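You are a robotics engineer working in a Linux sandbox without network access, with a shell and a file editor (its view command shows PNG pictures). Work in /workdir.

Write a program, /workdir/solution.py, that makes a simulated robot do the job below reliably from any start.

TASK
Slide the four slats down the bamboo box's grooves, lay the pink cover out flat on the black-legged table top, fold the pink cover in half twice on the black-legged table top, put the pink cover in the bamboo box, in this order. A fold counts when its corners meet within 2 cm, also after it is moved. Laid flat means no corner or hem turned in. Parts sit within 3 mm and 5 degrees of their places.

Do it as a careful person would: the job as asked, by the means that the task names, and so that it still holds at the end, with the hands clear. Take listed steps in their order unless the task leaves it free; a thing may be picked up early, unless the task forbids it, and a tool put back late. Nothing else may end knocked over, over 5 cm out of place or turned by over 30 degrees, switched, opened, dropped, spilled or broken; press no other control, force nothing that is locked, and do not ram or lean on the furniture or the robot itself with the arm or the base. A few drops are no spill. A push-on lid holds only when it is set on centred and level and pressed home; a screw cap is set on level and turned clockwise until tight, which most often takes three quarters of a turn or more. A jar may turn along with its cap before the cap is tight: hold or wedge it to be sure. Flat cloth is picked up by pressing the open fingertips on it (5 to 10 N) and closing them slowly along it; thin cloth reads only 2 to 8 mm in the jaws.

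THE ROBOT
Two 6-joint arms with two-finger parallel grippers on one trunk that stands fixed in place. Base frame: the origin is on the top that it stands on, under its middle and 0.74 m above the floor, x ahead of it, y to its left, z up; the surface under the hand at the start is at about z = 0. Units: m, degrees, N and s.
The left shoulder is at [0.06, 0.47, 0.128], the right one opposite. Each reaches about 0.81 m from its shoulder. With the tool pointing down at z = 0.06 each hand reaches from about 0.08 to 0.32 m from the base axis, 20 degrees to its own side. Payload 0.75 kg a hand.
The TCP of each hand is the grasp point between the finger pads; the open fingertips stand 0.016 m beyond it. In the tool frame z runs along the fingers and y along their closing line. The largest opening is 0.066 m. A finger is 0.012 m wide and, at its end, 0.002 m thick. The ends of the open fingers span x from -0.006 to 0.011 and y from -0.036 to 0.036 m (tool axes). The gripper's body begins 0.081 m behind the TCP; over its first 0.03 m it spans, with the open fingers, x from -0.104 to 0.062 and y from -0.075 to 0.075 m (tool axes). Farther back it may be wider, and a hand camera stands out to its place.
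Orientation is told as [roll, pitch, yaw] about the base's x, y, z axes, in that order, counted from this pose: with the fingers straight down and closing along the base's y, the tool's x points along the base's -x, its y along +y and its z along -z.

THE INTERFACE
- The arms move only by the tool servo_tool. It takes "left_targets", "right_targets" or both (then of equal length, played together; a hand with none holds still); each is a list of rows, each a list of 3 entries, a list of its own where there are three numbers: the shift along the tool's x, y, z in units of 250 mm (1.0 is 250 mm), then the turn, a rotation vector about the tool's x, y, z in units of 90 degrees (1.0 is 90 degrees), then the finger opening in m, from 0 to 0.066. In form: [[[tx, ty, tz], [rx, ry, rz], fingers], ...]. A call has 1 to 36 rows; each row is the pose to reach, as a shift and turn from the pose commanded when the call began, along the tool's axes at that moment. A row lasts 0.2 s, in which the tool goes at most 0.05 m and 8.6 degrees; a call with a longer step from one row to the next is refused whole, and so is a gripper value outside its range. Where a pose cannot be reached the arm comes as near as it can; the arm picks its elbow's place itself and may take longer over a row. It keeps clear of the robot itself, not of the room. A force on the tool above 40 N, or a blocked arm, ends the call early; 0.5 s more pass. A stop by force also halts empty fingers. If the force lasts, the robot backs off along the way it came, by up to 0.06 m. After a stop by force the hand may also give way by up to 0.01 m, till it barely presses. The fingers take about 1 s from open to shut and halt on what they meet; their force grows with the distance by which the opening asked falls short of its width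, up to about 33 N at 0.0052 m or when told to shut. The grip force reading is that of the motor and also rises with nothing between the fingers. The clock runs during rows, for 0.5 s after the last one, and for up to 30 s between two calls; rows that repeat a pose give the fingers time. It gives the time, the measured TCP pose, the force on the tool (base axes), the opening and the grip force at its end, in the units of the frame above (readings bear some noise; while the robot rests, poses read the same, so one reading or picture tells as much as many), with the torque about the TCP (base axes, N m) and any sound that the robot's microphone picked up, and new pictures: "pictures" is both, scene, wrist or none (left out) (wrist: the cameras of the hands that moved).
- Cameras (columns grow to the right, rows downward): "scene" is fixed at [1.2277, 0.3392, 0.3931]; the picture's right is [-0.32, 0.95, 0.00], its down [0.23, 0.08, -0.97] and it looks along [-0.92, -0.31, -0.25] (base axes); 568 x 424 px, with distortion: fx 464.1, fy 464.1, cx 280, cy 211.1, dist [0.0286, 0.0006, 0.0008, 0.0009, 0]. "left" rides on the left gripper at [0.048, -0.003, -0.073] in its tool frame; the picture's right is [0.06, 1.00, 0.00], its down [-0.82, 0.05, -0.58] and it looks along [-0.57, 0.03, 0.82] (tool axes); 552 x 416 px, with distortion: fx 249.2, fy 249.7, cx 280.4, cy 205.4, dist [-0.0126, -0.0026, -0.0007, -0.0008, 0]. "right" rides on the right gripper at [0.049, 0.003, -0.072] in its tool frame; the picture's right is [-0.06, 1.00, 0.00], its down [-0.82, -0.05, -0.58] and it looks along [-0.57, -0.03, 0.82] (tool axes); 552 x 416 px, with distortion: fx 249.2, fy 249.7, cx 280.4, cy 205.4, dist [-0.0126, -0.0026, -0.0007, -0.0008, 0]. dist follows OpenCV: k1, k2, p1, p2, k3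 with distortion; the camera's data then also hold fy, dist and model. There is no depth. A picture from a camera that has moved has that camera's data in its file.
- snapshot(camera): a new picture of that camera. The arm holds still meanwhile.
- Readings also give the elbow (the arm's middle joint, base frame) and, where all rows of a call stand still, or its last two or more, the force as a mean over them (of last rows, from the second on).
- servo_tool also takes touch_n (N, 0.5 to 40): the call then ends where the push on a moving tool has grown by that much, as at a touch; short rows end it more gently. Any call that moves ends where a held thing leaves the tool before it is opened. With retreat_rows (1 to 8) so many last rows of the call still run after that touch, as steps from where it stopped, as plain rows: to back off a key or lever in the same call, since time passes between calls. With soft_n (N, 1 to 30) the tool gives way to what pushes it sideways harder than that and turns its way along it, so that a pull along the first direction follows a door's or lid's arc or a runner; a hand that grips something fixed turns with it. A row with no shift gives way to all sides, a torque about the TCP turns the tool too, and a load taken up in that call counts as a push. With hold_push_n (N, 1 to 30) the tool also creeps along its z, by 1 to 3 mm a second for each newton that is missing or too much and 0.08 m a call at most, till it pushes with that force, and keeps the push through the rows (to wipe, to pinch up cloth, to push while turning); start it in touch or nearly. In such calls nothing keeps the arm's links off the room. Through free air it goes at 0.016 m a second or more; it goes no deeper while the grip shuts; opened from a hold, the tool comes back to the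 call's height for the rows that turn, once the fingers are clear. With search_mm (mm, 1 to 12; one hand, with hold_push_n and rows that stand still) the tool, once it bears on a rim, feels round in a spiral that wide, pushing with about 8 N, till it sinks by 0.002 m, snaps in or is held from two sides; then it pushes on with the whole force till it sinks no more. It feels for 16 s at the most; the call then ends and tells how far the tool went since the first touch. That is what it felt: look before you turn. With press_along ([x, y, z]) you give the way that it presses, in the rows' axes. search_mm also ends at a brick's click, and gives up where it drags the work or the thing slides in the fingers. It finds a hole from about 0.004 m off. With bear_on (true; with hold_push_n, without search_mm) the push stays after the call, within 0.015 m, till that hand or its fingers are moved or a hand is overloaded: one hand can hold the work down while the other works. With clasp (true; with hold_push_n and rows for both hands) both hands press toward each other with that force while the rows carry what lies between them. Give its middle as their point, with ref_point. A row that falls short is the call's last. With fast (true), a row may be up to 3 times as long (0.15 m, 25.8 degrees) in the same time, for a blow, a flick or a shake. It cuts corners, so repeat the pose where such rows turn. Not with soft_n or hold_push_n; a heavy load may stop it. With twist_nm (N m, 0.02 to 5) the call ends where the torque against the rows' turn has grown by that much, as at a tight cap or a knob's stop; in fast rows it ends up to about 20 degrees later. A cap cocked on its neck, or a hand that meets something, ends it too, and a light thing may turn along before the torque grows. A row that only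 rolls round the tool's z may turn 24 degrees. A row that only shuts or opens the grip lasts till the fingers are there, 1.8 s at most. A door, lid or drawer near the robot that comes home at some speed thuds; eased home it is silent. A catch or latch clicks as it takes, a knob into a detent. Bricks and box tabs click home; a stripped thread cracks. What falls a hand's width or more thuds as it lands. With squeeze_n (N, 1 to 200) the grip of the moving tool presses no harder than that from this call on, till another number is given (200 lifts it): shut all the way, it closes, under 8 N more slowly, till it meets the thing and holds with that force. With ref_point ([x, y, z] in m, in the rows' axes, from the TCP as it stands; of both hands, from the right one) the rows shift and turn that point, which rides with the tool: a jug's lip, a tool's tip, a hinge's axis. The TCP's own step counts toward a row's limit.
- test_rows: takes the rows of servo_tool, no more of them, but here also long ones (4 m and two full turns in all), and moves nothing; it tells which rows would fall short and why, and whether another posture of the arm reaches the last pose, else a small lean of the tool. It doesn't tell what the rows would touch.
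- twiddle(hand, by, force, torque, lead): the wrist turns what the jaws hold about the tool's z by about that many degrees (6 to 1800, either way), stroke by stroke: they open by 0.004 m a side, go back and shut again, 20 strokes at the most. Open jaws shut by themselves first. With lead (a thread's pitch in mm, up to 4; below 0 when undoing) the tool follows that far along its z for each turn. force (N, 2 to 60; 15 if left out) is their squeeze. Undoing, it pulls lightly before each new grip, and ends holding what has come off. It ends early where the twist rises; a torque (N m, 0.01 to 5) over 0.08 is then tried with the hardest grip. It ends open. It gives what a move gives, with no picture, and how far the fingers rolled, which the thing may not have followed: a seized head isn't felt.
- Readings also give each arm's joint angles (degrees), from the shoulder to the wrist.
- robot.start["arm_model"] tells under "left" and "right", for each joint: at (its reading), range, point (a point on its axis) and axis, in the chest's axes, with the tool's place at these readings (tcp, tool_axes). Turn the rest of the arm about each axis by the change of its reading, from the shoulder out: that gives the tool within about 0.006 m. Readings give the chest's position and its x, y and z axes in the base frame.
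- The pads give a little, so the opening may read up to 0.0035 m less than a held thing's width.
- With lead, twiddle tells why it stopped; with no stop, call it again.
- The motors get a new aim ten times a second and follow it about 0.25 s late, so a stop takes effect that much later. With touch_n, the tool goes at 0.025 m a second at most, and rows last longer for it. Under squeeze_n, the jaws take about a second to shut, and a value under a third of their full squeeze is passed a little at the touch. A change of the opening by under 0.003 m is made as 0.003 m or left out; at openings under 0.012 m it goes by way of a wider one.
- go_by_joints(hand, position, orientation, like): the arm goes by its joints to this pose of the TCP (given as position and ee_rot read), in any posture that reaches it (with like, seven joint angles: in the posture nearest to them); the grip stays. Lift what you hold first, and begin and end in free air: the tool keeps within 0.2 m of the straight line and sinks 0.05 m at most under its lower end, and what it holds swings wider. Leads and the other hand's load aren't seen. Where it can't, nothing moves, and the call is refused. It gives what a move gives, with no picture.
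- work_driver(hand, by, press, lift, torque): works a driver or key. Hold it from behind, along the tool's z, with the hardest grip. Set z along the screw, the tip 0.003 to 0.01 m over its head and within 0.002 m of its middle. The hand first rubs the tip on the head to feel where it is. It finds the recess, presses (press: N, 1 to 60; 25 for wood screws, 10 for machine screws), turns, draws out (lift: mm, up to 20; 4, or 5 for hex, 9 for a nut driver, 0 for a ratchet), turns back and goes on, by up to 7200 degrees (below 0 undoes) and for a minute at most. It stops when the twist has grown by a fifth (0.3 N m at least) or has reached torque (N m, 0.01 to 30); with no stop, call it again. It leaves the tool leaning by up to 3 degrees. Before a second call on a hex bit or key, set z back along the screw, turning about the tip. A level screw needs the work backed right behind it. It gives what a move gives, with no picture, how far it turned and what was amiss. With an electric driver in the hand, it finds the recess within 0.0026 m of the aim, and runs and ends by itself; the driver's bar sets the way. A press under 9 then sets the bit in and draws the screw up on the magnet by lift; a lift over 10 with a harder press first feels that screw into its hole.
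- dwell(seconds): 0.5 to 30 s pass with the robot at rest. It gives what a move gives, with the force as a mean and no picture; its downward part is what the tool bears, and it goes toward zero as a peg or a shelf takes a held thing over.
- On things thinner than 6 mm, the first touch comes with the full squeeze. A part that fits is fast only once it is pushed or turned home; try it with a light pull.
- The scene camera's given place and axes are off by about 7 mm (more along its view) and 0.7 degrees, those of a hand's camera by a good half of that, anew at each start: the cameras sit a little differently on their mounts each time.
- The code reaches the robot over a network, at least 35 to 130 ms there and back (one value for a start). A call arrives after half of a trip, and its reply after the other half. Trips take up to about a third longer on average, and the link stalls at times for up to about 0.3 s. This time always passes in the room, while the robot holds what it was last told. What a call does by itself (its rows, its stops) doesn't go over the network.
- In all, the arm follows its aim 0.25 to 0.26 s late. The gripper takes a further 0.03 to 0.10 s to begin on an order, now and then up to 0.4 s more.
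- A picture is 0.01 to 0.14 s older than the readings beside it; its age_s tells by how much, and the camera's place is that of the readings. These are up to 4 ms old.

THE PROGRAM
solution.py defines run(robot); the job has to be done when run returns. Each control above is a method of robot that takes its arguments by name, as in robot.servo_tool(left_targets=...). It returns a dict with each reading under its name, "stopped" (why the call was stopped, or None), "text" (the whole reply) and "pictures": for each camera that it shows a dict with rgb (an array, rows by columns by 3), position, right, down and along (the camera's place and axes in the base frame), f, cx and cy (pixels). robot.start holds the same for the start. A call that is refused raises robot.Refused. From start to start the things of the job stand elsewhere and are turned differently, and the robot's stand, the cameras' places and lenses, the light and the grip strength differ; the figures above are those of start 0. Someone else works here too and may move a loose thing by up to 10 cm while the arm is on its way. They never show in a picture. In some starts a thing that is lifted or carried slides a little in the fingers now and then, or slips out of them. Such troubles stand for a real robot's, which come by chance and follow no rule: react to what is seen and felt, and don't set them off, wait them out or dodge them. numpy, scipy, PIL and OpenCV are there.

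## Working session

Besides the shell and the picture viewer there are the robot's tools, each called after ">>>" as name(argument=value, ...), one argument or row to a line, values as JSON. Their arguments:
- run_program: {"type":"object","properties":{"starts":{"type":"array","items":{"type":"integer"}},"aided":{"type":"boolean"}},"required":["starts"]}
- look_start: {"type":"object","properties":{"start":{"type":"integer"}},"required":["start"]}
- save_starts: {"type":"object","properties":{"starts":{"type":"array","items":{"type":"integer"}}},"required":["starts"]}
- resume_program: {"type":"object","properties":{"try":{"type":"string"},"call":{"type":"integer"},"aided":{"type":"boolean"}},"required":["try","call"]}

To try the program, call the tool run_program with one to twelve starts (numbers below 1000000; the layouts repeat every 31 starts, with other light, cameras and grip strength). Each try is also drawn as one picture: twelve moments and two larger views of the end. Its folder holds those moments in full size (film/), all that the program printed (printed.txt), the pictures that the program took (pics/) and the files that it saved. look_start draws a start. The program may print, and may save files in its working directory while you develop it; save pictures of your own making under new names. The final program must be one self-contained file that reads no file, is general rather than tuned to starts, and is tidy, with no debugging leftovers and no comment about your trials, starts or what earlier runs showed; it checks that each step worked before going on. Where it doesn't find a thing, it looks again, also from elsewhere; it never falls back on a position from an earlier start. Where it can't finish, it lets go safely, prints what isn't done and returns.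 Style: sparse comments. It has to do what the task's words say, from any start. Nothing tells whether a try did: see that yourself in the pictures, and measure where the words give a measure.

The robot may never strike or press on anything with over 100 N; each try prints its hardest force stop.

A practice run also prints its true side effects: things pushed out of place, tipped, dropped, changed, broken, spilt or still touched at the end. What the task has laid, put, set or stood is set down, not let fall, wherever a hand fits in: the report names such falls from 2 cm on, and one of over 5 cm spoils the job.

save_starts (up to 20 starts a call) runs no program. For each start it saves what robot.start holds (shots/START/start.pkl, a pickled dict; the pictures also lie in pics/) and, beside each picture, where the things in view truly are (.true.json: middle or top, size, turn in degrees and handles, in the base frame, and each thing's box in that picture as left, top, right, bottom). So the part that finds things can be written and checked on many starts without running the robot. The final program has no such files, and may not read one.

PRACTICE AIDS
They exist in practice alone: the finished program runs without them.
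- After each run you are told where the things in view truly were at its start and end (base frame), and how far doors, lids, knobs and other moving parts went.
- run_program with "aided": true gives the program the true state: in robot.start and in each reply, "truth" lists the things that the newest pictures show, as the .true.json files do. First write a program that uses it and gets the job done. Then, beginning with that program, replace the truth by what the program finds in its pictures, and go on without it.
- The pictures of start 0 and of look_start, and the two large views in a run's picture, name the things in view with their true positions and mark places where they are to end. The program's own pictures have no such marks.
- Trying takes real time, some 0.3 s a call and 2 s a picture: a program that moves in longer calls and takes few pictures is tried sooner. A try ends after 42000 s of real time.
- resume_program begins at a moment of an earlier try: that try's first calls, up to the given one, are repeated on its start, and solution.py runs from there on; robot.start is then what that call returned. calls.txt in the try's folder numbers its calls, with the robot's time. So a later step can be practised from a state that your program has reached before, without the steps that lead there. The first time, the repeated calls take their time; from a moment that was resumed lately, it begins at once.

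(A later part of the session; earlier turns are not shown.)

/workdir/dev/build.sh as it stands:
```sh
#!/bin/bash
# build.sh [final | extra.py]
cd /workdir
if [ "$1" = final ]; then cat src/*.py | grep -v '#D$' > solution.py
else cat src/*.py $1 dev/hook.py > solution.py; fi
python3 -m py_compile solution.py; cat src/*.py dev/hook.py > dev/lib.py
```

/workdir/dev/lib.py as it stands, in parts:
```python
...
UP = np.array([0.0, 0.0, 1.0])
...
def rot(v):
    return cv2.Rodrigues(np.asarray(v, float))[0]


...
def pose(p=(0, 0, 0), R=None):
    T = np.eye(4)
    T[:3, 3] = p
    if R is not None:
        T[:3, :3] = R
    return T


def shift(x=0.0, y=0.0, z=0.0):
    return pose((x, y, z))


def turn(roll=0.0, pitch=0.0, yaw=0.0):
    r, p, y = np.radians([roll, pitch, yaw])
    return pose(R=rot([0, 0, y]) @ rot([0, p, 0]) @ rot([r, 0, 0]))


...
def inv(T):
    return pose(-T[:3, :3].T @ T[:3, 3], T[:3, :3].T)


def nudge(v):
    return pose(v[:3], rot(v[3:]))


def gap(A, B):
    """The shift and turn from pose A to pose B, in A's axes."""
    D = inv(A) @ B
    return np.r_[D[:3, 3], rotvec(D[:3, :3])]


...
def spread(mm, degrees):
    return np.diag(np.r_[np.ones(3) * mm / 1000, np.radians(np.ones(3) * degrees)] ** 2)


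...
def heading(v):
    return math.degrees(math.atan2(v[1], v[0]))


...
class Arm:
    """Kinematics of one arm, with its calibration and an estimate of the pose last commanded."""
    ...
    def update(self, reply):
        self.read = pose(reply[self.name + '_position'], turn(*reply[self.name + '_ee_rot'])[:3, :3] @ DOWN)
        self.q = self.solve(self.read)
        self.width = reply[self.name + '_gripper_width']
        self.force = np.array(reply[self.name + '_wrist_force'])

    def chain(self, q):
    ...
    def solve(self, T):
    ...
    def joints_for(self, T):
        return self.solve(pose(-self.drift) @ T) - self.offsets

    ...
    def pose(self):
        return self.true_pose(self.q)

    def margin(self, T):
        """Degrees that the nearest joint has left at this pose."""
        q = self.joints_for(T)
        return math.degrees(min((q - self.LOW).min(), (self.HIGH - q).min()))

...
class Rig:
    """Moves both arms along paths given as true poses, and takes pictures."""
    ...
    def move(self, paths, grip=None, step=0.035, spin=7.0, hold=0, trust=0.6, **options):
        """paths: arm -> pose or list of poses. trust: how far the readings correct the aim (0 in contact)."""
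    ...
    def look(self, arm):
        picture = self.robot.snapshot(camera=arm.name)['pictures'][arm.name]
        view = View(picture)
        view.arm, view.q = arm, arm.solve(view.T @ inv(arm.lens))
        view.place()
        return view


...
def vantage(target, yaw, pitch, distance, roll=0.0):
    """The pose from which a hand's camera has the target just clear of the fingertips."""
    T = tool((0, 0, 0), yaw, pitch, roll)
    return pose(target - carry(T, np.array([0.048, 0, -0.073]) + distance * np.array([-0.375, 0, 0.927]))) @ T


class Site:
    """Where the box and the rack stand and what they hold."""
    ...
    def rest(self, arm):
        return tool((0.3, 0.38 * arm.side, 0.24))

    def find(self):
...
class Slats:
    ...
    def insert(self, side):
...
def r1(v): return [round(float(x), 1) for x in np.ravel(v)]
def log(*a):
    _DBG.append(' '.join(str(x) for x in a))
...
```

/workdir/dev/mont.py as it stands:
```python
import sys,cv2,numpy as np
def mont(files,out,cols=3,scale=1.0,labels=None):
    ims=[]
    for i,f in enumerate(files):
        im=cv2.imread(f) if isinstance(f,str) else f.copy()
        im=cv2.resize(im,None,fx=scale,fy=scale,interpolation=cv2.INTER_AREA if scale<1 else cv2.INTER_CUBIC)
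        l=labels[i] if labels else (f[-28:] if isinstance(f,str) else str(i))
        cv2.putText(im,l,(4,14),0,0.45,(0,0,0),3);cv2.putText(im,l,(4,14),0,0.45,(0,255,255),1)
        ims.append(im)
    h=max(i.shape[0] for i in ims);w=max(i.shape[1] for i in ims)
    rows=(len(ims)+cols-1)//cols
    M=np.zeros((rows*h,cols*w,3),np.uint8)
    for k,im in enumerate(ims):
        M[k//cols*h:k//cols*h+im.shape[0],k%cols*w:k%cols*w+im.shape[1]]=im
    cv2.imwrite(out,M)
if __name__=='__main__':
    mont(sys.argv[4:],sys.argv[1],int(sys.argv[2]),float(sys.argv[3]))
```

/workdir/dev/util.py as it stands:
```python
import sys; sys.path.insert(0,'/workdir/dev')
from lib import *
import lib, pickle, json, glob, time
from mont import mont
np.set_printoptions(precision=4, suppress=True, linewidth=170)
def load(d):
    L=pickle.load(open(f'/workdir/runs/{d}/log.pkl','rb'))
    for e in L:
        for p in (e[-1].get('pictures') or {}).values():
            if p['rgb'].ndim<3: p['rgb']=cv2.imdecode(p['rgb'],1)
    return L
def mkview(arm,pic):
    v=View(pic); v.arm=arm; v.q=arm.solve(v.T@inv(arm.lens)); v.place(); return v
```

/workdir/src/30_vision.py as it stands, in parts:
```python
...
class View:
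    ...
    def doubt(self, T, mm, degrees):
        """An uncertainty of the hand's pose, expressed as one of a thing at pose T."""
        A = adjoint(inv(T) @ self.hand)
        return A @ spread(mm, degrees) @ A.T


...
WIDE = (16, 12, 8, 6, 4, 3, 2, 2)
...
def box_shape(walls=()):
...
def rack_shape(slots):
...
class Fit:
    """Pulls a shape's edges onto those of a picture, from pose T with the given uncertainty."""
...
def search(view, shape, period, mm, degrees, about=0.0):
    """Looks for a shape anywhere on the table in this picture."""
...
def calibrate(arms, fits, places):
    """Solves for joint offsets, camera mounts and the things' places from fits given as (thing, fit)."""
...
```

View /workdir/runs/008_start1/film.png

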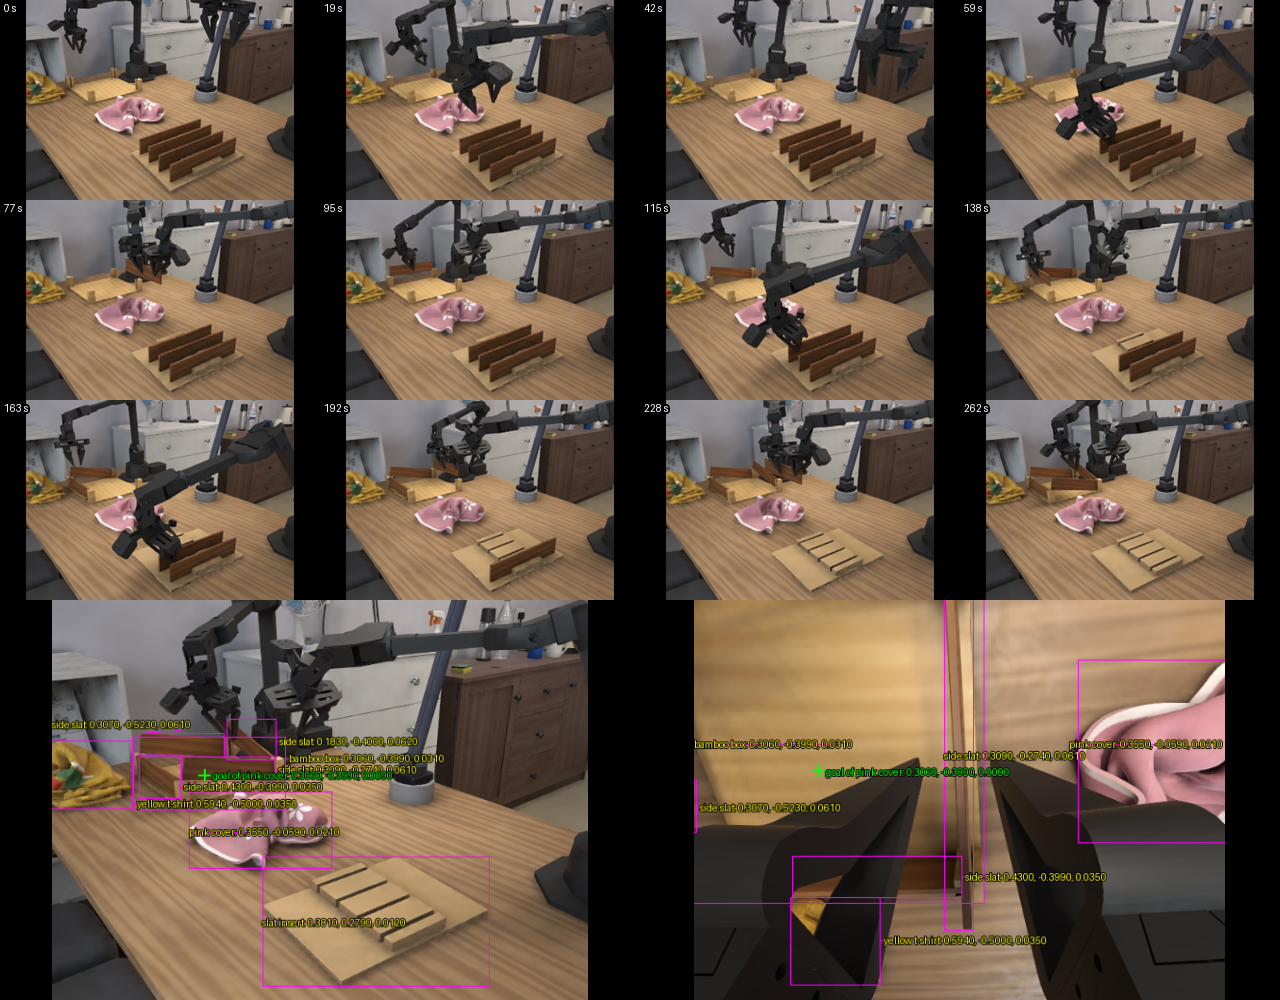

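```bash
cd /workdir && cat > dev/e5.py <<'EOF'
def run(robot):
    rig = Rig(robot); site = Site(rig); site.find()
    rng = np.random.default_rng(1)
    def some(arm, name, n, far):
        out = []
        while len(out) < n:
            yaw = rng.uniform(-110, 110) if not far else -arm.side * rng.uniform(50, 125)
            T = vantage(site.places[name][:3, 3] + np.r_[rng.uniform(-.05, .05, 2), 0], yaw, rng.uniform(-45, 30) if not far else rng.uniform(-50, -10), rng.uniform(.22, .4) if not far else rng.uniform(.28, .5), rng.uniform(-25, 25))
            q = np.degrees(arm.joints_for(T))
            if arm.margin(T) > 8 and .16 < T[2, 3] < .33 and T[0, 3] > .17 and abs(q[3]) < 60 and q[4] > 25 and (far or T[1, 3] * arm.side > .12): out.append(T)
        return sorted(out, key=lambda T: heading(-T[:3, 0]))
    A, B = some(rig.left, 'rack', 16, 0), some(rig.right, 'box', 16, 0)
    for a, b in zip(A, B):
        rig.move({rig.left: a, rig.right: b}, hold=2); log('@', len(_LOG), 'rack'); rig.look(rig.left); log('@', len(_LOG), 'box'); rig.look(rig.right)
    rig.move({a: site.rest(a) for a in rig.arms})
    for arm, name in ((rig.left, 'box'), (rig.right, 'rack')):
        for T in some(arm, name, 12, 1):
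            rig.move({arm: T}, hold=2); log('@', len(_LOG), name); rig.look(arm)
        rig.move({arm: site.rest(arm)})
EOF
dev/build.sh dev/e5.py
```

```text
(no output)
```

>>> run_program(
  starts=[1,2,5],
  aided=true,
)

```text
start 1: the program ran to its end; ended at 101 s after 102 calls; force stops 0; side effects: none; picture: runs/009_start1/film.png
truly, at the start (base frame, m): side slat middle [0.386, 0.354, 0.034], turned -4.0 degrees; side slat middle [0.383, 0.304, 0.034], turned -4.0 degrees; side slat middle [0.379, 0.254, 0.034], turned -4.0 degrees; side slat middle [0.376, 0.204, 0.034], turned -4.0 degrees; pink cover middle [0.355, -0.059, 0.021], its own corners [[0.281, 0.054, 0.04], [0.318, -0.106, 0.003], [0.369, -0.193, 0.003], [0.449, 0.079, 0.01]], 32% lying open; black-legged table top top [0.29, -0.05, 0.0], turned -90.0 degrees; bamboo box top [0.305, -0.4, 0.009], turned 0.0 degrees; bamboo box middle [0.305, -0.4, 0.031], turned -90.0 degrees; yellow t-shirt middle [0.594, -0.5, 0.035], its own corners (two of the hem, then the upper outer ends) [[0.513, -0.495, 0.002], [0.589, -0.477, 0.001], [0.61, -0.598, 0.001], [0.533, -0.427, 0.003]], the middle of its top edge [0.686, -0.552, 0.002], 17% lying open; slat insert middle [0.381, 0.279, 0.012], turned -94.0 degrees
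truly, at the end (base frame, m): side slat middle [0.386, 0.354, 0.034], turned -4.0 degrees; side slat middle [0.383, 0.304, 0.034], turned -4.0 degrees; side slat middle [0.379, 0.254, 0.034], turned -4.0 degrees; side slat middle [0.376, 0.204, 0.034], turned -4.0 degrees; pink cover middle [0.355, -0.059, 0.021], its own corners [[0.281, 0.054, 0.04], [0.318, -0.106, 0.003], [0.369, -0.193, 0.003], [0.449, 0.079, 0.01]], 32% lying open; black-legged table top top [0.29, -0.05, 0.0], turned -90.0 degrees; bamboo box top [0.305, -0.4, 0.009], turned 0.0 degrees; bamboo box middle [0.305, -0.4, 0.031], turned -90.0 degrees; slat insert middle [0.381, 0.279, 0.012], turned -94.0 degrees; yellow t-shirt middle [0.594, -0.5, 0.035], its own corners (two of the hem, then the upper outer ends) [[0.513, -0.495, 0.002], [0.589, -0.477, 0.001], [0.61, -0.598, 0.001], [0.533, -0.427, 0.003]], the middle of its top edge [0.686, -0.552, 0.002], 17% lying open

start 2: the program ran to its end; ended at 104 s after 102 calls; force stops 0; side effects: none; picture: runs/009_start2/film.png
truly, at the start (base frame, m): side slat middle [0.296, 0.347, 0.034], turned 19.0 degrees; side slat middle [0.313, 0.3, 0.034], turned 19.0 degrees; side slat middle [0.329, 0.252, 0.034], turned 19.0 degrees; side slat middle [0.345, 0.205, 0.034], turned 19.0 degrees; pink cover middle [0.355, -0.059, 0.021], its own corners [[0.281, 0.054, 0.04], [0.318, -0.106, 0.003], [0.369, -0.193, 0.003], [0.449, 0.079, 0.01]], 32% lying open; black-legged table top top [0.29, -0.05, 0.0], turned -90.0 degrees; bamboo box top [0.305, -0.4, 0.009], turned 0.0 degrees; slat insert middle [0.321, 0.276, 0.012], turned -71.0 degrees; bamboo box middle [0.305, -0.4, 0.031], turned -90.0 degrees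; yellow t-shirt middle [0.594, -0.5, 0.035], its own corners (two of the hem, then the upper outer ends) [[0.513, -0.495, 0.002], [0.589, -0.477, 0.001], [0.61, -0.598, 0.001], [0.533, -0.427, 0.003]], the middle of its top edge [0.686, -0.552, 0.002], 17% lying open
truly, at the end (base frame, m): side slat middle [0.296, 0.347, 0.034], turned 19.0 degrees; side slat middle [0.313, 0.3, 0.034], turned 19.0 degrees; side slat middle [0.329, 0.252, 0.034], turned 19.0 degrees; side slat middle [0.345, 0.205, 0.034], turned 19.0 degrees; pink cover middle [0.355, -0.059, 0.021], its own corners [[0.281, 0.054, 0.04], [0.318, -0.106, 0.003], [0.369, -0.193, 0.003], [0.449, 0.079, 0.01]], 32% lying open; bamboo box top [0.305, -0.4, 0.009], turned 0.0 degrees; bamboo box middle [0.305, -0.4, 0.031], turned -90.0 degrees; slat insert middle [0.321, 0.276, 0.012], turned -71.0 degrees; yellow t-shirt middle [0.594, -0.5, 0.035], its own corners (two of the hem, then the upper outer ends) [[0.513, -0.495, 0.002], [0.589, -0.477, 0.001], [0.61, -0.598, 0.001], [0.533, -0.427, 0.003]], the middle of its top edge [0.686, -0.552, 0.002], 17% lying open

start 5: the program ran to its end; ended at 107 s after 102 calls; force stops 0; side effects: none; picture: runs/009_start5/film.png
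truly, at the start (base frame, m): side slat middle [0.361, 0.353, 0.034], turned -9.0 degrees; side slat middle [0.353, 0.304, 0.034], turned -9.0 degrees; side slat middle [0.344, 0.254, 0.034], turned -9.0 degrees; side slat middle [0.336, 0.205, 0.034], turned -9.0 degrees; pink cover middle [0.355, -0.059, 0.021], its own corners [[0.281, 0.054, 0.04], [0.318, -0.106, 0.003], [0.369, -0.193, 0.003], [0.449, 0.079, 0.01]], 32% lying open; bamboo box top [0.305, -0.4, 0.009], turned 0.0 degrees; slat insert middle [0.348, 0.279, 0.012], turned -99.0 degrees; bamboo box middle [0.305, -0.4, 0.031], turned -90.0 degrees; yellow t-shirt middle [0.594, -0.5, 0.035], its own corners (two of the hem, then the upper outer ends) [[0.513, -0.495, 0.002], [0.589, -0.477, 0.001], [0.61, -0.598, 0.001], [0.533, -0.427, 0.003]], the middle of its top edge [0.686, -0.552, 0.002], 17% lying open
truly, at the end (base frame, m): side slat middle [0.361, 0.353, 0.034], turned -9.0 degrees; side slat middle [0.353, 0.304, 0.034], turned -9.0 degrees; side slat middle [0.344, 0.254, 0.034], turned -9.0 degrees; side slat middle [0.336, 0.205, 0.034], turned -9.0 degrees; pink cover middle [0.355, -0.059, 0.021], its own corners [[0.281, 0.054, 0.04], [0.318, -0.106, 0.003], [0.369, -0.193, 0.003], [0.449, 0.079, 0.01]], 32% lying open; bamboo box top [0.305, -0.4, 0.009], turned 0.0 degrees; bamboo box middle [0.305, -0.4, 0.031], turned -90.0 degrees; slat insert middle [0.348, 0.279, 0.012], turned -99.0 degrees; yellow t-shirt middle [0.594, -0.5, 0.035], its own corners (two of the hem, then the upper outer ends) [[0.513, -0.495, 0.002], [0.589, -0.477, 0.001], [0.61, -0.598, 0.001], [0.533, -0.427, 0.003]], the middle of its top edge [0.686, -0.552, 0.002], 17% lying open
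```

```bash
cd /workdir/dev && cat > t3.py <<'EOF'
from util import *
TR={1:(.381,.279,-4),2:(.321,.276,19),5:(.348,.279,-9)}
out={}
for s in TR:
    L=load(f'009_start{s}'); st=L[0][2]
    arms={'left':Arm('left',st),'right':Arm('right',st)}; shapes={'rack':rack_shape(range(4)),'box':box_shape()}
    places={'rack':shift(*TR[s][:2])@turn(yaw=TR[s][2]),'box':shift(.305,-.4)}; true=dict(places)
    items=[(int(l.split()[1]),l.split()[2]) for l in open(f'/workdir/runs/009_start{s}/dbg.txt') if l.startswith('@')]
    fits=[]; data=[]
    for k,(i,n) in enumerate(items):
        cam=L[i][1]['camera']; a=arms[cam]; v=mkview(a,L[i][2]['pictures'][cam]); T=places[n]
        cands=[Fit(v,shapes[n],T,v.doubt(T,6,2),WIDE)]
        if cands[0].score<.72: 
            for j in range(8):
                T2=T@nudge(np.random.randn(6)*[.012,.012,.003,0,0,.02]); cands.append(Fit(v,shapes[n],T2,v.doubt(T,6,2),WIDE))
        if k<2: cands.append(search(v,shapes[n],180 if n=='rack' else 90,8,5))
        f=max(cands,key=lambda f:f.score); f=Fit(v,shapes[n],f.T,v.doubt(T,20,5),(3,2,2))
        if f.score>.62 and f.count>200:
            data.append((cam,n,v.q,inv(v.T)@f.T,f.info,f.score,L[i-1][2] if L[i-1][0]!='snapshot' else L[i-2][2]))
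            fits.append((n,f)); calibrate(list(arms.values()),fits,places)
    print(s,len(items),len(data),[round(f.chi) for n,f in fits])
    out[s]=(data,true,{k:(a.lens) for k,a in arms.items()},{k:v for k,v in st.items() if k!='truth'})
pickle.dump(out,open('cal.pkl','wb'))
EOF
time python3 t3.py
```

```text
1 56 52 [9, 113, 4, 16, 4, 17, 3, 16, 4, 3, 4, 17, 1, 5, 2, 7, 3, 14, 1, 6, 2, 15, 5, 22, 12, 16, 3, 32, 23, 39, 8, 14, 2, 7, 6, 4, 6, 4, 3, 16, 20, 8, 22, 11, 16, 10, 4, 6, 4, 3, 7, 4]
2 56 53 [21, 3, 37, 10, 21, 2, 28, 5, 12, 3, 8, 4, 21, 15, 2, 31, 10, 31, 7, 17, 5, 5, 4, 18, 11, 27, 5, 34, 7, 18, 5, 4, 3, 3, 6, 4, 3, 3, 3, 5, 5, 2, 8, 15, 212, 27, 22, 8, 48, 4, 9, 18, 30]
5 56 56 [2, 2, 19, 10, 13, 3, 17, 5, 8, 2, 11, 2, 7, 1, 13, 3, 21, 4, 24, 2, 9, 2, 14, 3, 11, 9, 7, 1, 6, 9, 10, 3, 55, 4, 3, 2, 5, 2, 2, 7, 5, 19, 2, 5, 4, 23, 17, 299, 7, 8, 5, 6, 2, 4, 2, 10]
real	0m41.804s
user	0m41.514s
sys	0m0.376s
```

```bash
cd /workdir/dev && cat > t4.py <<'EOF'
from util import *
from scipy.optimize import least_squares
out=pickle.load(open('cal.pkl','rb'))
def grav(a,q):
    # torque from point masses: elbow, wrist, hand
    T,J=a.chain(q); 
    R1=rot([0,0,q[0]]); R2=R1@rot([0,q[1],0]); R3=R1@rot([0,q[1]+q[2],0]); R4=R3@rot([0,0,q[3]]); R5=R4@rot([0,q[4],0])
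    el=a.shoulder+R2@a.UPPER; wr=el+.3*R3[:,2]; axes=[UP,R1[:,1],R1[:,1],R3[:,2],R4[:,1],R5[:,2]]; pts=[a.shoulder,a.shoulder,el,wr,wr,wr]
    ms=[(1,.8,a.shoulder+.68*(el-a.shoulder)),(2,.32,el+.1*R3[:,2]),(3,.41,el+.25*R3[:,2]),(4,.12,wr+.05*R5[:,2]),(5,.55,wr+.11*R5[:,2])]
    return np.array([sum(np.cross(p-pts[j],[0,0,-9.81*m])@axes[j] for k,m,p in ms if k>=j) for j in range(6)])
G={'off':(6,np.radians([2,.8,.8,3.5,2,2])),'drift':(3,[.006]*3),'mount':(6,[.004]*3+[.005]*3),'comp':(6,[.01]*6),'gain':(6,[.02]*6),'len':(4,[.003]*4),'tilt':(3,[.01]*3),'sign':(6,[.01]*6),'f':(1,[.01])}
def run(s,cam,groups,pl=None):
    data,true,lens,st=out[s]; a=Arm(cam,st); D=[d for d in data if d[0]==cam]
    sig=np.concatenate([G[g][1] for g in groups]+[[.0004,.0004,.005,.0004,.0004,.0001]]); tau=[grav(a,d[2]) for d in D]
    Ls=[np.linalg.cholesky(np.linalg.inv(np.linalg.inv(d[4]+1e-3*np.eye(6))+spread(.15,.03))).T for d in D]
    def un(x):
        P={g:np.zeros(G[g][0]) for g in G}; i=0
        for g in groups: P[g]=x[i:i+G[g][0]]; i+=G[g][0]
        P['rack']=x[i:i+3]; P['box']=x[i+3:]; return P
    def res(x,raw=False):
        P=un(x*sig); r=[]
        a.UPPER=np.array([.06,0,.3])+[P['len'][0],0,P['len'][1]]; a.FORE=.3+P['len'][2]; a.HAND=.2+P['len'][3]
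        for d,t,Lc in zip(D,tau,Ls):
            q=d[2]; T=pose(a.shoulder+P['drift'],rot(P['tilt']))@pose(-a.shoulder)@a.chain(q+P['off']+P['comp']*t+P['gain']*q+P['sign']*np.tanh(t/.05))[0]@lens[cam]@nudge(P['mount'])
            rel=d[3].copy(); rel[2,3]*=1+P['f'][0]
            p=P[d[1]]; e=gap(T@rel,true[d[1]]@nudge([p[0],p[1],0,0,0,p[2]])); w=Lc@e
            r.append(e if raw else w/(1+w@w/30)**.25)
        return np.array(r) if raw else np.r_[np.concatenate(r),x]
    o=least_squares(res,np.zeros(len(sig)),max_nfev=8); e=res(o.x,True)
    P=un(o.x*sig)
    return round(2*o.cost),np.median(np.abs(e),0)*np.r_[[1e3]*3,[57.3]*3],P
if __name__=='__main__':
  for extra in ([],['comp'],['gain'],['len'],['tilt'],['sign'],['comp','gain','len','tilt','sign','f']):
    print(extra,[run(s,c,['off','drift','mount']+extra)[0] for s in out for c in ('left','right')],flush=True)
  for s in out:
    for c in ('left','right'):
        k,m,P=run(s,c,['off','drift','mount','comp']); print(s,c,k,m.round(2),r1(np.degrees(P['off'])),r1(P['drift']*1e3),r1(P['mount'][:3]*1e3),np.degrees(P['comp']).round(2))
EOF
time python3 t4.py
```

```text
[] [340, 328, 442, 418, 414, 325]
['comp'] [307, 294, 402, 325, 364, 286]
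['gain'] [308, 293, 424, 348, 336, 272]
['len'] [331, 312, 439, 402, 388, 318]
['tilt'] [263, 305, 252, 349, 346, 308]
['sign'] [331, 319, 442, 406, 412, 303]
['comp', 'gain', 'len', 'tilt', 'sign', 'f'] [215, 220, 227, 331, 563, 250]
1 left 307 [0.25 0.41 0.63 0.14 0.16 0.08] [1.0, -0.1, 0.9, -3.2, -1.8, 1.1] [-5.9, 3.4, 1.7] [2.1, -3.6, 0.1] [-0.   -0.03 -0.18  0.23  0.19 -0.  ]
1 right 294 [0.19 0.26 0.25 0.16 0.12 0.1 ] [2.0, -0.0, -0.1, -6.1, -0.2, -0.7] [-1.3, 2.8, -1.0] [3.6, -1.0, -5.4] [-0.    0.04 -0.02 -0.1  -0.17 -0.  ]
2 left 402 [0.2  0.43 0.55 0.13 0.2  0.08] [0.3, -0.0, 0.7, -0.9, -1.0, -2.3] [-3.3, 0.9, 0.1] [3.8, 0.6, 8.4] [ 0.   -0.04 -0.22  0.05  0.22 -0.  ]
2 right 325 [0.19 0.23 0.32 0.11 0.14 0.07] [-0.4, -0.4, 1.4, 1.5, -1.9, -1.2] [-7.6, -1.7, -4.0] [0.9, -0.5, -3.6] [-0.    0.01 -0.41 -0.63 -0.12  0.  ]
5 left 364 [0.38 0.25 0.55 0.13 0.13 0.06] [-0.3, -0.2, 0.3, 1.2, 3.0, 0.0] [11.2, -1.8, 1.0] [3.0, 4.1, 0.5] [ 0.    0.05  0.02  0.36  0.01 -0.  ]
5 right 286 [0.17 0.25 0.22 0.14 0.09 0.07] [0.2, -0.2, 0.2, -0.8, 1.3, 3.5] [4.7, -0.4, -1.2] [-1.6, -1.7, 0.6] [ 0.    0.01 -0.03 -0.42 -0.06 -0.  ]
real	0m33.108s
user	0m37.456s
sys	0m0.072s
```

```bash
cd /workdir/runs/008_start1 && ls d_* | tr '\n' ' ' | cut -c1-900; grep -n -A42 '^sight left rack 0.82' dbg.txt | cut -c1-190
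```

```text
d_006_rack.png d_007_box.png d_009_rack.png d_010_box.png d_012_rack.png d_013_box.png d_015_rack.png d_016_box.png d_018_box.png d_020_rack.png d_021_box.png d_023_rack.png d_024_box.png d_027_rack.png d_029_rack.png d_031_rack.png d_034_box.png d_036_box.png d_038_box.png d_041_rack.png d_048_pass.png d_061_own.png d_062_box.png d_062_watch.png d_067_box.png d_067_watch.png d_069_box.png d_069_watch.png d_071_box.png d_071_watch.png d_073_box.png d_073_watch.png d_075_box.png d_075_watch.png d_078_box.png d_080_rack.png d_092_pass.png d_101_own.png d_102_box.png d_102_watch.png d_111_box.png d_111_watch.png d_113_box.png d_113_watch.png d_115_box.png d_115_watch.png d_117_box.png d_117_watch.png d_119_box.png d_119_watch.png d_122_box.png d_124_rack.png d_131_pass.png d_141_own.png d_142_box.png d_142_watch.png d_151_box.png d_151_watch.png d_153_box.png d_153_watch.png d_155_box.png d
67:sight left rack 0.82 813 0.82 [-0.0, 0.1, 1.0] [-0.07  0.03 -0.04]
68-  move 57.9 10 None ('l', [471.4, 188.4, 51.2], [1.2, -0.7, 3.2], [-0.2, -0.6, 0.3], 0.0301, [1.8, -0.8, 2.2])
69-  move 58.8 2 None ('l', [470.9, 188.8, 46.9], [0.7, -0.3, -1.1], [0.4, 0.1, -0.4], 0.0301, [-0.9, 0.5, 1.1])
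70-  move 60.0 1 None ('l', [470.1, 189.5, 45.9], [-0.1, 0.4, -2.2], [0.2, 0.4, -0.4], 0.0051, [-1.9, 1.4, 2.3])
71-  move 61.3 4 None ('l', [468.5, 188.6, 106.0], [-1.7, -0.5, -17.0], [-1.0, 1.9, 0.0], 0.005, [-3.0, 2.4, -2.5])
72-  move 64.8 15 None ('l', [301.3, 25.0, 182.3], [1.3, 2.0, 9.3], [0.8, 0.2, 0.4], 0.005, [-2.6, 5.2, -1.5])
73-  move 69.0 18 None ('r', [364.7, -117.1, 271.5], [1.2, -0.2, 1.4], [-0.4, -0.0, 0.1], 0.0659, [-3.8, -4.1, -1.3])
74-  snap 47 right
75-pass 0.97 235 [-1.2, -5.9, -3.4] [ 0.22 -0.27 -0.02]
76-  move 71.4 9 None ('r', [306.7, -69.7, 180.8], [-1.2, 1.2, 1.6], [-0.0, 0.4, -0.3], 0.0301, [0.4, -0.5, 1.6])
77-  move 72.4 2 None ('r', [308.6, -71.7, 176.8], [0.7, -0.8, -2.4], [0.2, -0.3, 0.3], 0.0301, [-2.7, -1.5, -1.4])
78-  move 73.4 2 None ('r', [309.0, -69.9, 179.8], [1.0, 0.9, 0.6], [-0.3, -0.2, -0.2], 0.0301, [-0.2, -0.3, -1.7])
79-  move 74.3 2 None ('r', [307.4, -70.8, 177.1], [-0.6, -0.0, -2.0], [0.4, -0.1, 0.3], 0.0301, [1.7, 3.4, 0.4])
80-  move 75.2 2 None ('r', [308.9, -71.4, 177.3], [1.0, -0.6, -1.8], [0.1, -0.2, -0.2], 0.0301, [0.6, -0.8, -1.5])
81-  move 76.2 2 None ('r', [308.0, -70.8, 178.5], [0.0, -0.0, -0.7], [-0.3, -0.2, 0.2], 0.0301, [0.6, 1.0, -1.5])
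82-  move 77.3 1 None ('r', [309.8, -71.8, 178.5], [1.8, -1.0, -0.7], [-0.6, -0.3, 0.4], 0.0051, [2.8, 0.5, -0.5])
83-  move 78.5 1 None ('l', [300.3, 21.1, 183.2], [0.3, -1.9, 10.2], [1.0, 0.5, 0.7], 0.0301, [-0.9, 2.1, -1.4])
84-  move 79.4 2 None ('l', [300.7, 41.5, 222.2], [0.7, -2.0, -7.2], [-0.1, -0.7, 0.1], 0.0301, [-0.4, -0.2, -2.6])
85-  move 83.1 16 None ('r', [303.9, -527.8, 109.0], [-0.9, 3.3, -0.3], [-0.7, -0.1, -0.3], 0.005, [0.9, 0.1, 1.4])
86-  move 88.1 22 None ('l', [304.5, -32.8, 206.6], [-1.7, 2.8, 10.6], [-0.0, -0.9, 0.2], 0.0659, [0.5, -0.5, 1.0])
87-  move 89.8 6 None ('l', [305.4, -47.7, 201.2], [-1.9, 2.3, 11.2], [-0.6, -1.0, 0.5], 0.0659, [-2.4, 3.1, 0.0])
88-  snap 60 right
89-own 0.84 120 [-0.0, 0.0, -0.1] [0.   0.   0.47]
90-  snap 61 left
91-sight left box 0.77 904 0.77 [-5.2, -0.9, -0.7] [-0.21  0.22 -0.08]
92-watch 0.97 241 [2.4, 0.3, 6.3] [ 0.03 -0.11 -0.  ]
93-  move 91.0 2 None ('r', [305.7, -528.9, 96.1], [-1.5, 1.9, -1.9], [-0.4, 0.3, -0.2], 0.005, [-0.7, 0.2, 1.0])
94-  move 91.9 2 None ('r', [308.4, -531.2, 98.2], [1.2, -0.4, 0.2], [-0.1, -0.1, 0.1], 0.005, [-1.0, 0.4, -0.3])
95-  move 92.8 2 None ('r', [306.9, -531.0, 97.4], [-0.3, -0.2, -0.6], [-0.2, 0.2, 0.0], 0.005, [2.2, 0.0, 0.0])
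96-  move 93.8 2 None ('r', [307.5, -530.4, 92.0], [0.4, 0.4, 1.0], [0.2, -0.5, -0.1], 0.005, [0.5, -0.3, 1.1])
97-  snap 66 left
98-sight left box 0.75 896 0.75 [-5.1, -0.7, -0.7] [-0.2   0.24 -0.08]
99-watch 0.96 244 [-0.1, 0.2, 0.4] [0.03 0.08 0.  ]
100-  move 94.8 2 None ('r', [307.9, -530.4, 86.4], [0.7, 0.5, 1.3], [0.2, -0.5, -0.1], 0.005, [0.1, 0.2, 3.2])
101-  snap 68 left
102-sight left box 0.76 874 0.76 [-5.2, -0.5, -0.7] [-0.16  0.23 -0.07]
103-watch 0.94 210 [0.6, 0.1, 0.8] [ 0.06  2.1  -0.01]
104-  move 96.1 3 None ('r', [309.0, -530.5, 75.8], [1.8, 0.3, 1.8], [0.0, -0.6, -0.1], 0.0051, [-0.3, 0.9, 3.2])
105-  snap 70 left
106-sight left box 0.73 897 0.73 [-5.1, -0.8, -0.9] [-0.13  0.22 -0.09]
107-watch 0.92 216 [0.9, 0.2, 1.5] [ 0.03  7.19 -0.03]
108-  move 97.6 4 None ('r', [309.9, -531.4, 61.5], [2.7, -0.5, 7.4], [0.1, -1.2, 0.0], 0.0051, [-1.9, 1.3, 20.5])
109-  snap 72 left
```

```bash
cd /workdir/dev && cat > t5.py <<'EOF'
from util import *
from t4 import grav
from scipy.optimize import least_squares
for d in ('008_start1','009_start1','009_start2','009_start5'):
  L=load(d); st=L[0][2]
  for name in ('left','right'):
    a=Arm(name,st); A=a.read.copy(); lean=np.zeros(6); D=[]; qp=a.q
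    for kind,kw,rep in L[1:]:
        if kind!='servo_tool': continue
        rows=kw.get(name+'_targets')
        if not rows: continue
        for r in rows:
            T=A@nudge(np.r_[np.array(r[0])*.25,np.array(r[1])*np.pi/2]); q=a.solve(T); lean=np.clip(lean+(q-qp)/np.radians([.3,1,.7,.4,.4,.5]),-1,1); qp=q
        A=T; a.update(rep)
        if len(rows)>3 and np.abs(a.force).max()<8: D.append((A,a.q,lean,grav(a,a.q)))
    def res(x,out=False):
        X=nudge(x); E=np.array([np.degrees(a.solve(X@A)-q) for A,q,l,t in D]); l=np.array([d[2] for d in D]); t=np.array([d[3] for d in D]); R=[];C=[]
        for j in range(6):
            M=np.c_[l[:,j],t[:,j],l[:,j]*np.abs(t[:,j])] if j in(1,2) else l[:,j:j+1]
            c=np.linalg.lstsq(M,E[:,j],rcond=None)[0]; R.append(E[:,j]-M@c); C.append(c.round(2).tolist())
        return (C,np.std(R,1).round(2),t[:,1:3].min(0).round(1),t[:,1:3].max(0).round(1)) if out else np.r_[np.concatenate(R),x*5]
    o=least_squares(res,np.zeros(6)); print(d,name,len(D),r1(o.x[:3]*1e3),r1(np.degrees(o.x[3:])),*res(o.x,True))
EOF
python3 t5.py
```

```text
008_start1 left 36 [2.8, -1.6, 4.1] [-0.6, -0.7, -0.1] [[0.15], [0.76, -0.23, 0.06], [1.47, -0.13, -0.3], [0.17], [0.28], [0.29]] [0.1  0.24 0.31 0.14 0.25 0.2 ] [2.1 2.9] [8.1 3.6]
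008_start1 right 29 [9.2, 0.8, 1.5] [0.1, -1.7, 0.2] [[0.02], [0.81, -0.03, -0.01], [-1.08, -0.42, 0.5], [0.28], [0.4], [0.16]] [0.37 1.03 1.84 0.39 1.97 0.92] [-0.   2.8] [7.4 3.5]
009_start1 left 27 [1.4, -1.4, 3.9] [-0.5, -0.5, -0.1] [[0.19], [0.99, -0.21, 0.01], [1.27, -0.1, -0.22], [0.23], [0.28], [0.33]] [0.15 0.2  0.24 0.21 0.21 0.23] [1.8 3.1] [7.5 3.7]
009_start1 right 30 [3.4, -1.1, -2.8] [-0.1, -1.1, 0.0] [[0.18], [0.49, -0.21, 0.08], [0.22, -0.11, 0.04], [0.23], [0.26], [0.2]] [0.13 0.24 0.27 0.22 0.17 0.22] [-0.1  2.9] [7.9 3.6]
009_start2 left 30 [4.9, -4.0, 5.0] [-0.7, -0.9, -0.1] [[0.18], [0.51, -0.16, 0.07], [0.49, -0.3, -0.01], [0.22], [0.18], [0.11]] [0.2  0.24 0.32 0.23 0.28 0.26] [1. 3.] [7.9 3.7]
009_start2 right 31 [4.3, 0.2, -1.8] [0.0, -1.0, -0.0] [[0.21], [0.41, -0.21, 0.1], [0.47, -0.1, -0.02], [0.18], [0.33], [0.23]] [0.15 0.19 0.27 0.16 0.2  0.19] [0.2 2.9] [8.2 3.6]
009_start5 left 30 [2.7, 0.2, 1.2] [-0.2, -0.9, -0.0] [[0.18], [0.53, -0.23, 0.08], [0.0, -0.06, 0.12], [0.21], [0.2], [0.23]] [0.08 0.2  0.18 0.25 0.18 0.22] [1.3 3.1] [8.5 3.7]
009_start5 right 30 [4.2, 0.4, -0.9] [0.0, -0.9, -0.0] [[0.2], [0.6, -0.2, 0.07], [1.73, -0.13, -0.37], [0.2], [0.28], [0.21]] [0.11 0.17 0.15 0.17 0.2  0.15] [0.  2.9] [7.9 3.6]
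```

```bash
cd /workdir/dev && cat > t6.py <<'EOF'
from util import *
L=load(sys.argv[1])
for i,(k,kw,rep) in enumerate(L):
    if k=='snapshot' and 'truth' in rep:
        s=[(t['centre'],t['yaw'],t['tilt']) for t in rep['truth'] if t['name']=='side slat' and t['centre'][1]<-.2 and .036<t['centre'][2]]
        b=[(t['centre'][:2],t['yaw']) for t in rep['truth'] if t['name']=='bamboo box' and 'centre' in t]
        s=[x for x in s if x[0][2]>.066]
        if s: print(i,kw['camera'][0],s,b)
EOF
python3 t6.py 008_start1; cd ../runs/008_start1; python3 - <<'EOF'
import cv2,sys
sys.path.insert(0,'/workdir/dev')
from mont import mont
mont(['d_048_pass.png','d_061_own.png','d_067_box.png','d_071_watch.png','d_111_watch.png','d_151_watch.png'],'/tmp/m.png',3,1)
EOF
```

```text
60 r [([0.301, -0.521, 0.103], -180.0, 1)] [([0.305, -0.4], -90.0)]
61 l [([0.301, -0.521, 0.103], -180.0, 1)] [([0.305, -0.4], -90.0)]
66 l [([0.306, -0.524, 0.088], -180.0, 0)] [([0.305, -0.4], -90.0)]
68 l [([0.306, -0.524, 0.083], -179.0, 3)] [([0.305, -0.4], -90.0)]
70 l [([0.307, -0.524, 0.073], -179.0, 8)] [([0.305, -0.4], -90.0)]
100 r [([0.428, -0.4, 0.102], 90.0, 0)] [([0.305, -0.4], -90.0)]
101 l [([0.428, -0.4, 0.102], 90.0, 0)] [([0.305, -0.4], -90.0)]
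110 l [([0.429, -0.4, 0.091], 90.0, 2)] [([0.305, -0.4], -90.0)]
112 l [([0.43, -0.4, 0.085], 90.0, 0)] [([0.305, -0.4], -90.0)]
114 l [([0.43, -0.4, 0.074], 90.0, 0)] [([0.305, -0.4], -90.0)]
140 r [([0.178, -0.396, 0.1], 90.0, 0)] [([0.305, -0.4], -90.0)]
141 l [([0.178, -0.396, 0.1], 90.0, 0)] [([0.305, -0.4], -90.0)]
150 l [([0.181, -0.399, 0.09], 90.0, 1)] [([0.305, -0.4], -90.0)]
152 l [([0.18, -0.399, 0.084], 91.0, 2)] [([0.305, -0.4], -90.0)]
154 l [([0.18, -0.398, 0.074], 90.0, 7)] [([0.305, -0.4], -90.0)]
184 r [([0.302, -0.276, 0.104], -180.0, 0)] [([0.306, -0.399], -90.0)]
185 l [([0.302, -0.276, 0.104], -180.0, 0)] [([0.306, -0.399], -90.0)]
188 l [([0.309, -0.275, 0.088], -180.0, 0)] [([0.306, -0.399], -90.0)]
190 l [([0.309, -0.274, 0.088], -180.0, 0)] [([0.306, -0.399], -90.0)]
192 l [([0.309, -0.274, 0.087], -180.0, 1)] [([0.306, -0.399], -90.0)]
194 l [([0.309, -0.274, 0.087], -180.0, 1)] [([0.306, -0.399], -90.0)]
196 l [([0.309, -0.271, 0.086], -180.0, 5)] [([0.306, -0.399], -90.0)]
```

View /tmp/m.png

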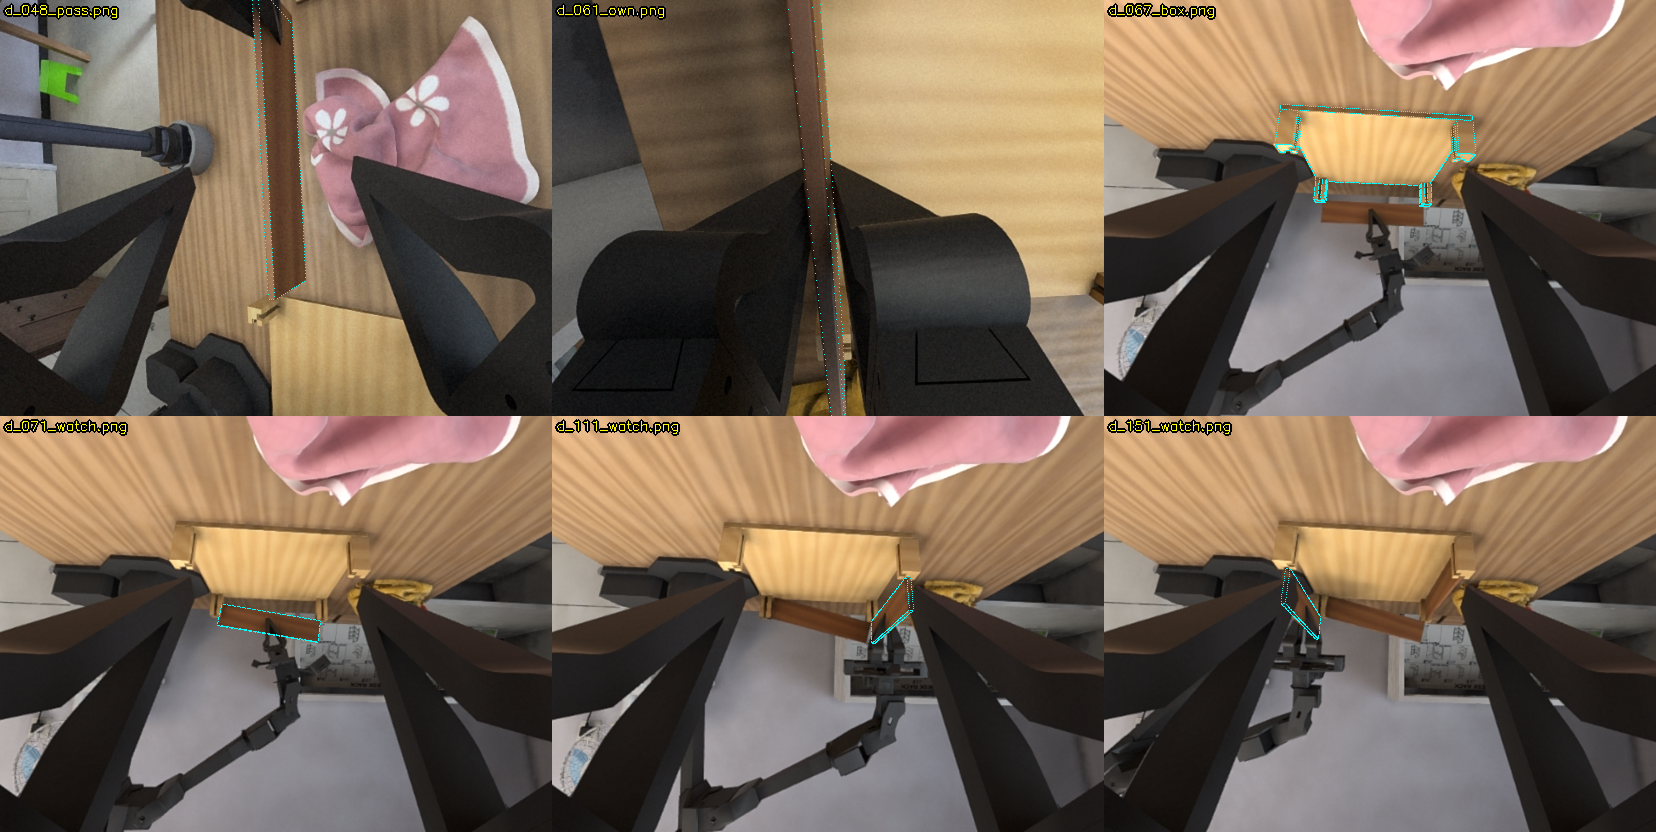

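```bash
cd /workdir/dev && cat > t7.py <<'EOF'
from t4 import *
for s in out:
    for c in ('left','right'):
        k,m,P=run(s,c,['off','drift','mount','tilt']); k2,m2,P2=run(s,c,['off','drift','mount','tilt','comp']); print(s,c,k,k2,m.round(2),r1(np.degrees(P['off'])),r1(P['drift']*1e3),r1(P['mount'][:3]*1e3),np.degrees(P['mount'][3:]).round(2),np.degrees(P['tilt']).round(2),np.degrees(P2['comp']).round(2))
EOF
python3 t7.py
```

```text
1 left 263 260 [0.24 0.28 0.59 0.15 0.14 0.06] [1.0, -0.3, 0.3, -3.2, -1.8, 1.3] [-5.4, 3.0, 1.0] [1.8, -3.1, -0.9] [-0.19  0.06  0.07] [-0.15  0.24  0.08] [-0.    0.01  0.01  0.19  0.08  0.  ]
1 right 305 272 [0.21 0.32 0.28 0.17 0.08 0.07] [1.8, 0.4, -0.3, -6.0, -0.2, -0.7] [-2.1, 2.2, 0.4] [3.7, -1.9, -4.0] [-0.14  0.07  0.01] [-0.05 -0.14  0.15] [-0.    0.03 -0.09 -0.25 -0.29  0.  ]
2 left 252 247 [0.22 0.37 0.38 0.14 0.09 0.05] [0.2, -0.3, 0.0, -0.8, -0.9, -2.1] [-2.3, 0.6, 0.2] [3.1, 0.8, 7.8] [0.24 0.48 0.27] [-0.23  0.44  0.02] [-0.    0.   -0.1  -0.12  0.12  0.  ]
2 right 349 306 [0.28 0.24 0.22 0.17 0.07 0.07] [-0.4, -0.0, -0.1, 1.4, -1.9, -1.2] [-8.1, -2.5, -0.6] [1.0, -2.6, -1.3] [-0.53 -0.13 -0.13] [ 0.27 -0.02 -0.03] [ 0.    0.02 -0.31 -0.49 -0.04  0.  ]
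5 left 346 315 [0.32 0.29 0.48 0.13 0.1  0.06] [-0.3, 0.4, 0.0, 1.2, 3.1, -0.1] [9.7, -1.0, 0.8] [3.5, 4.2, 0.8] [ 0.16 -0.07 -0.07] [ 0.12 -0.26 -0.02] [ 0.    0.03 -0.09  0.52  0.11 -0.  ]
5 right 308 282 [0.11 0.22 0.28 0.2  0.11 0.08] [0.2, 0.1, 0.0, -0.7, 1.3, 3.5] [4.7, -0.9, -0.4] [-1.6, -2.5, 1.5] [-0.35 -0.26 -0.09] [ 0.09 -0.18  0.02] [ 0.    0.01 -0.07 -0.44 -0.1  -0.  ]
```

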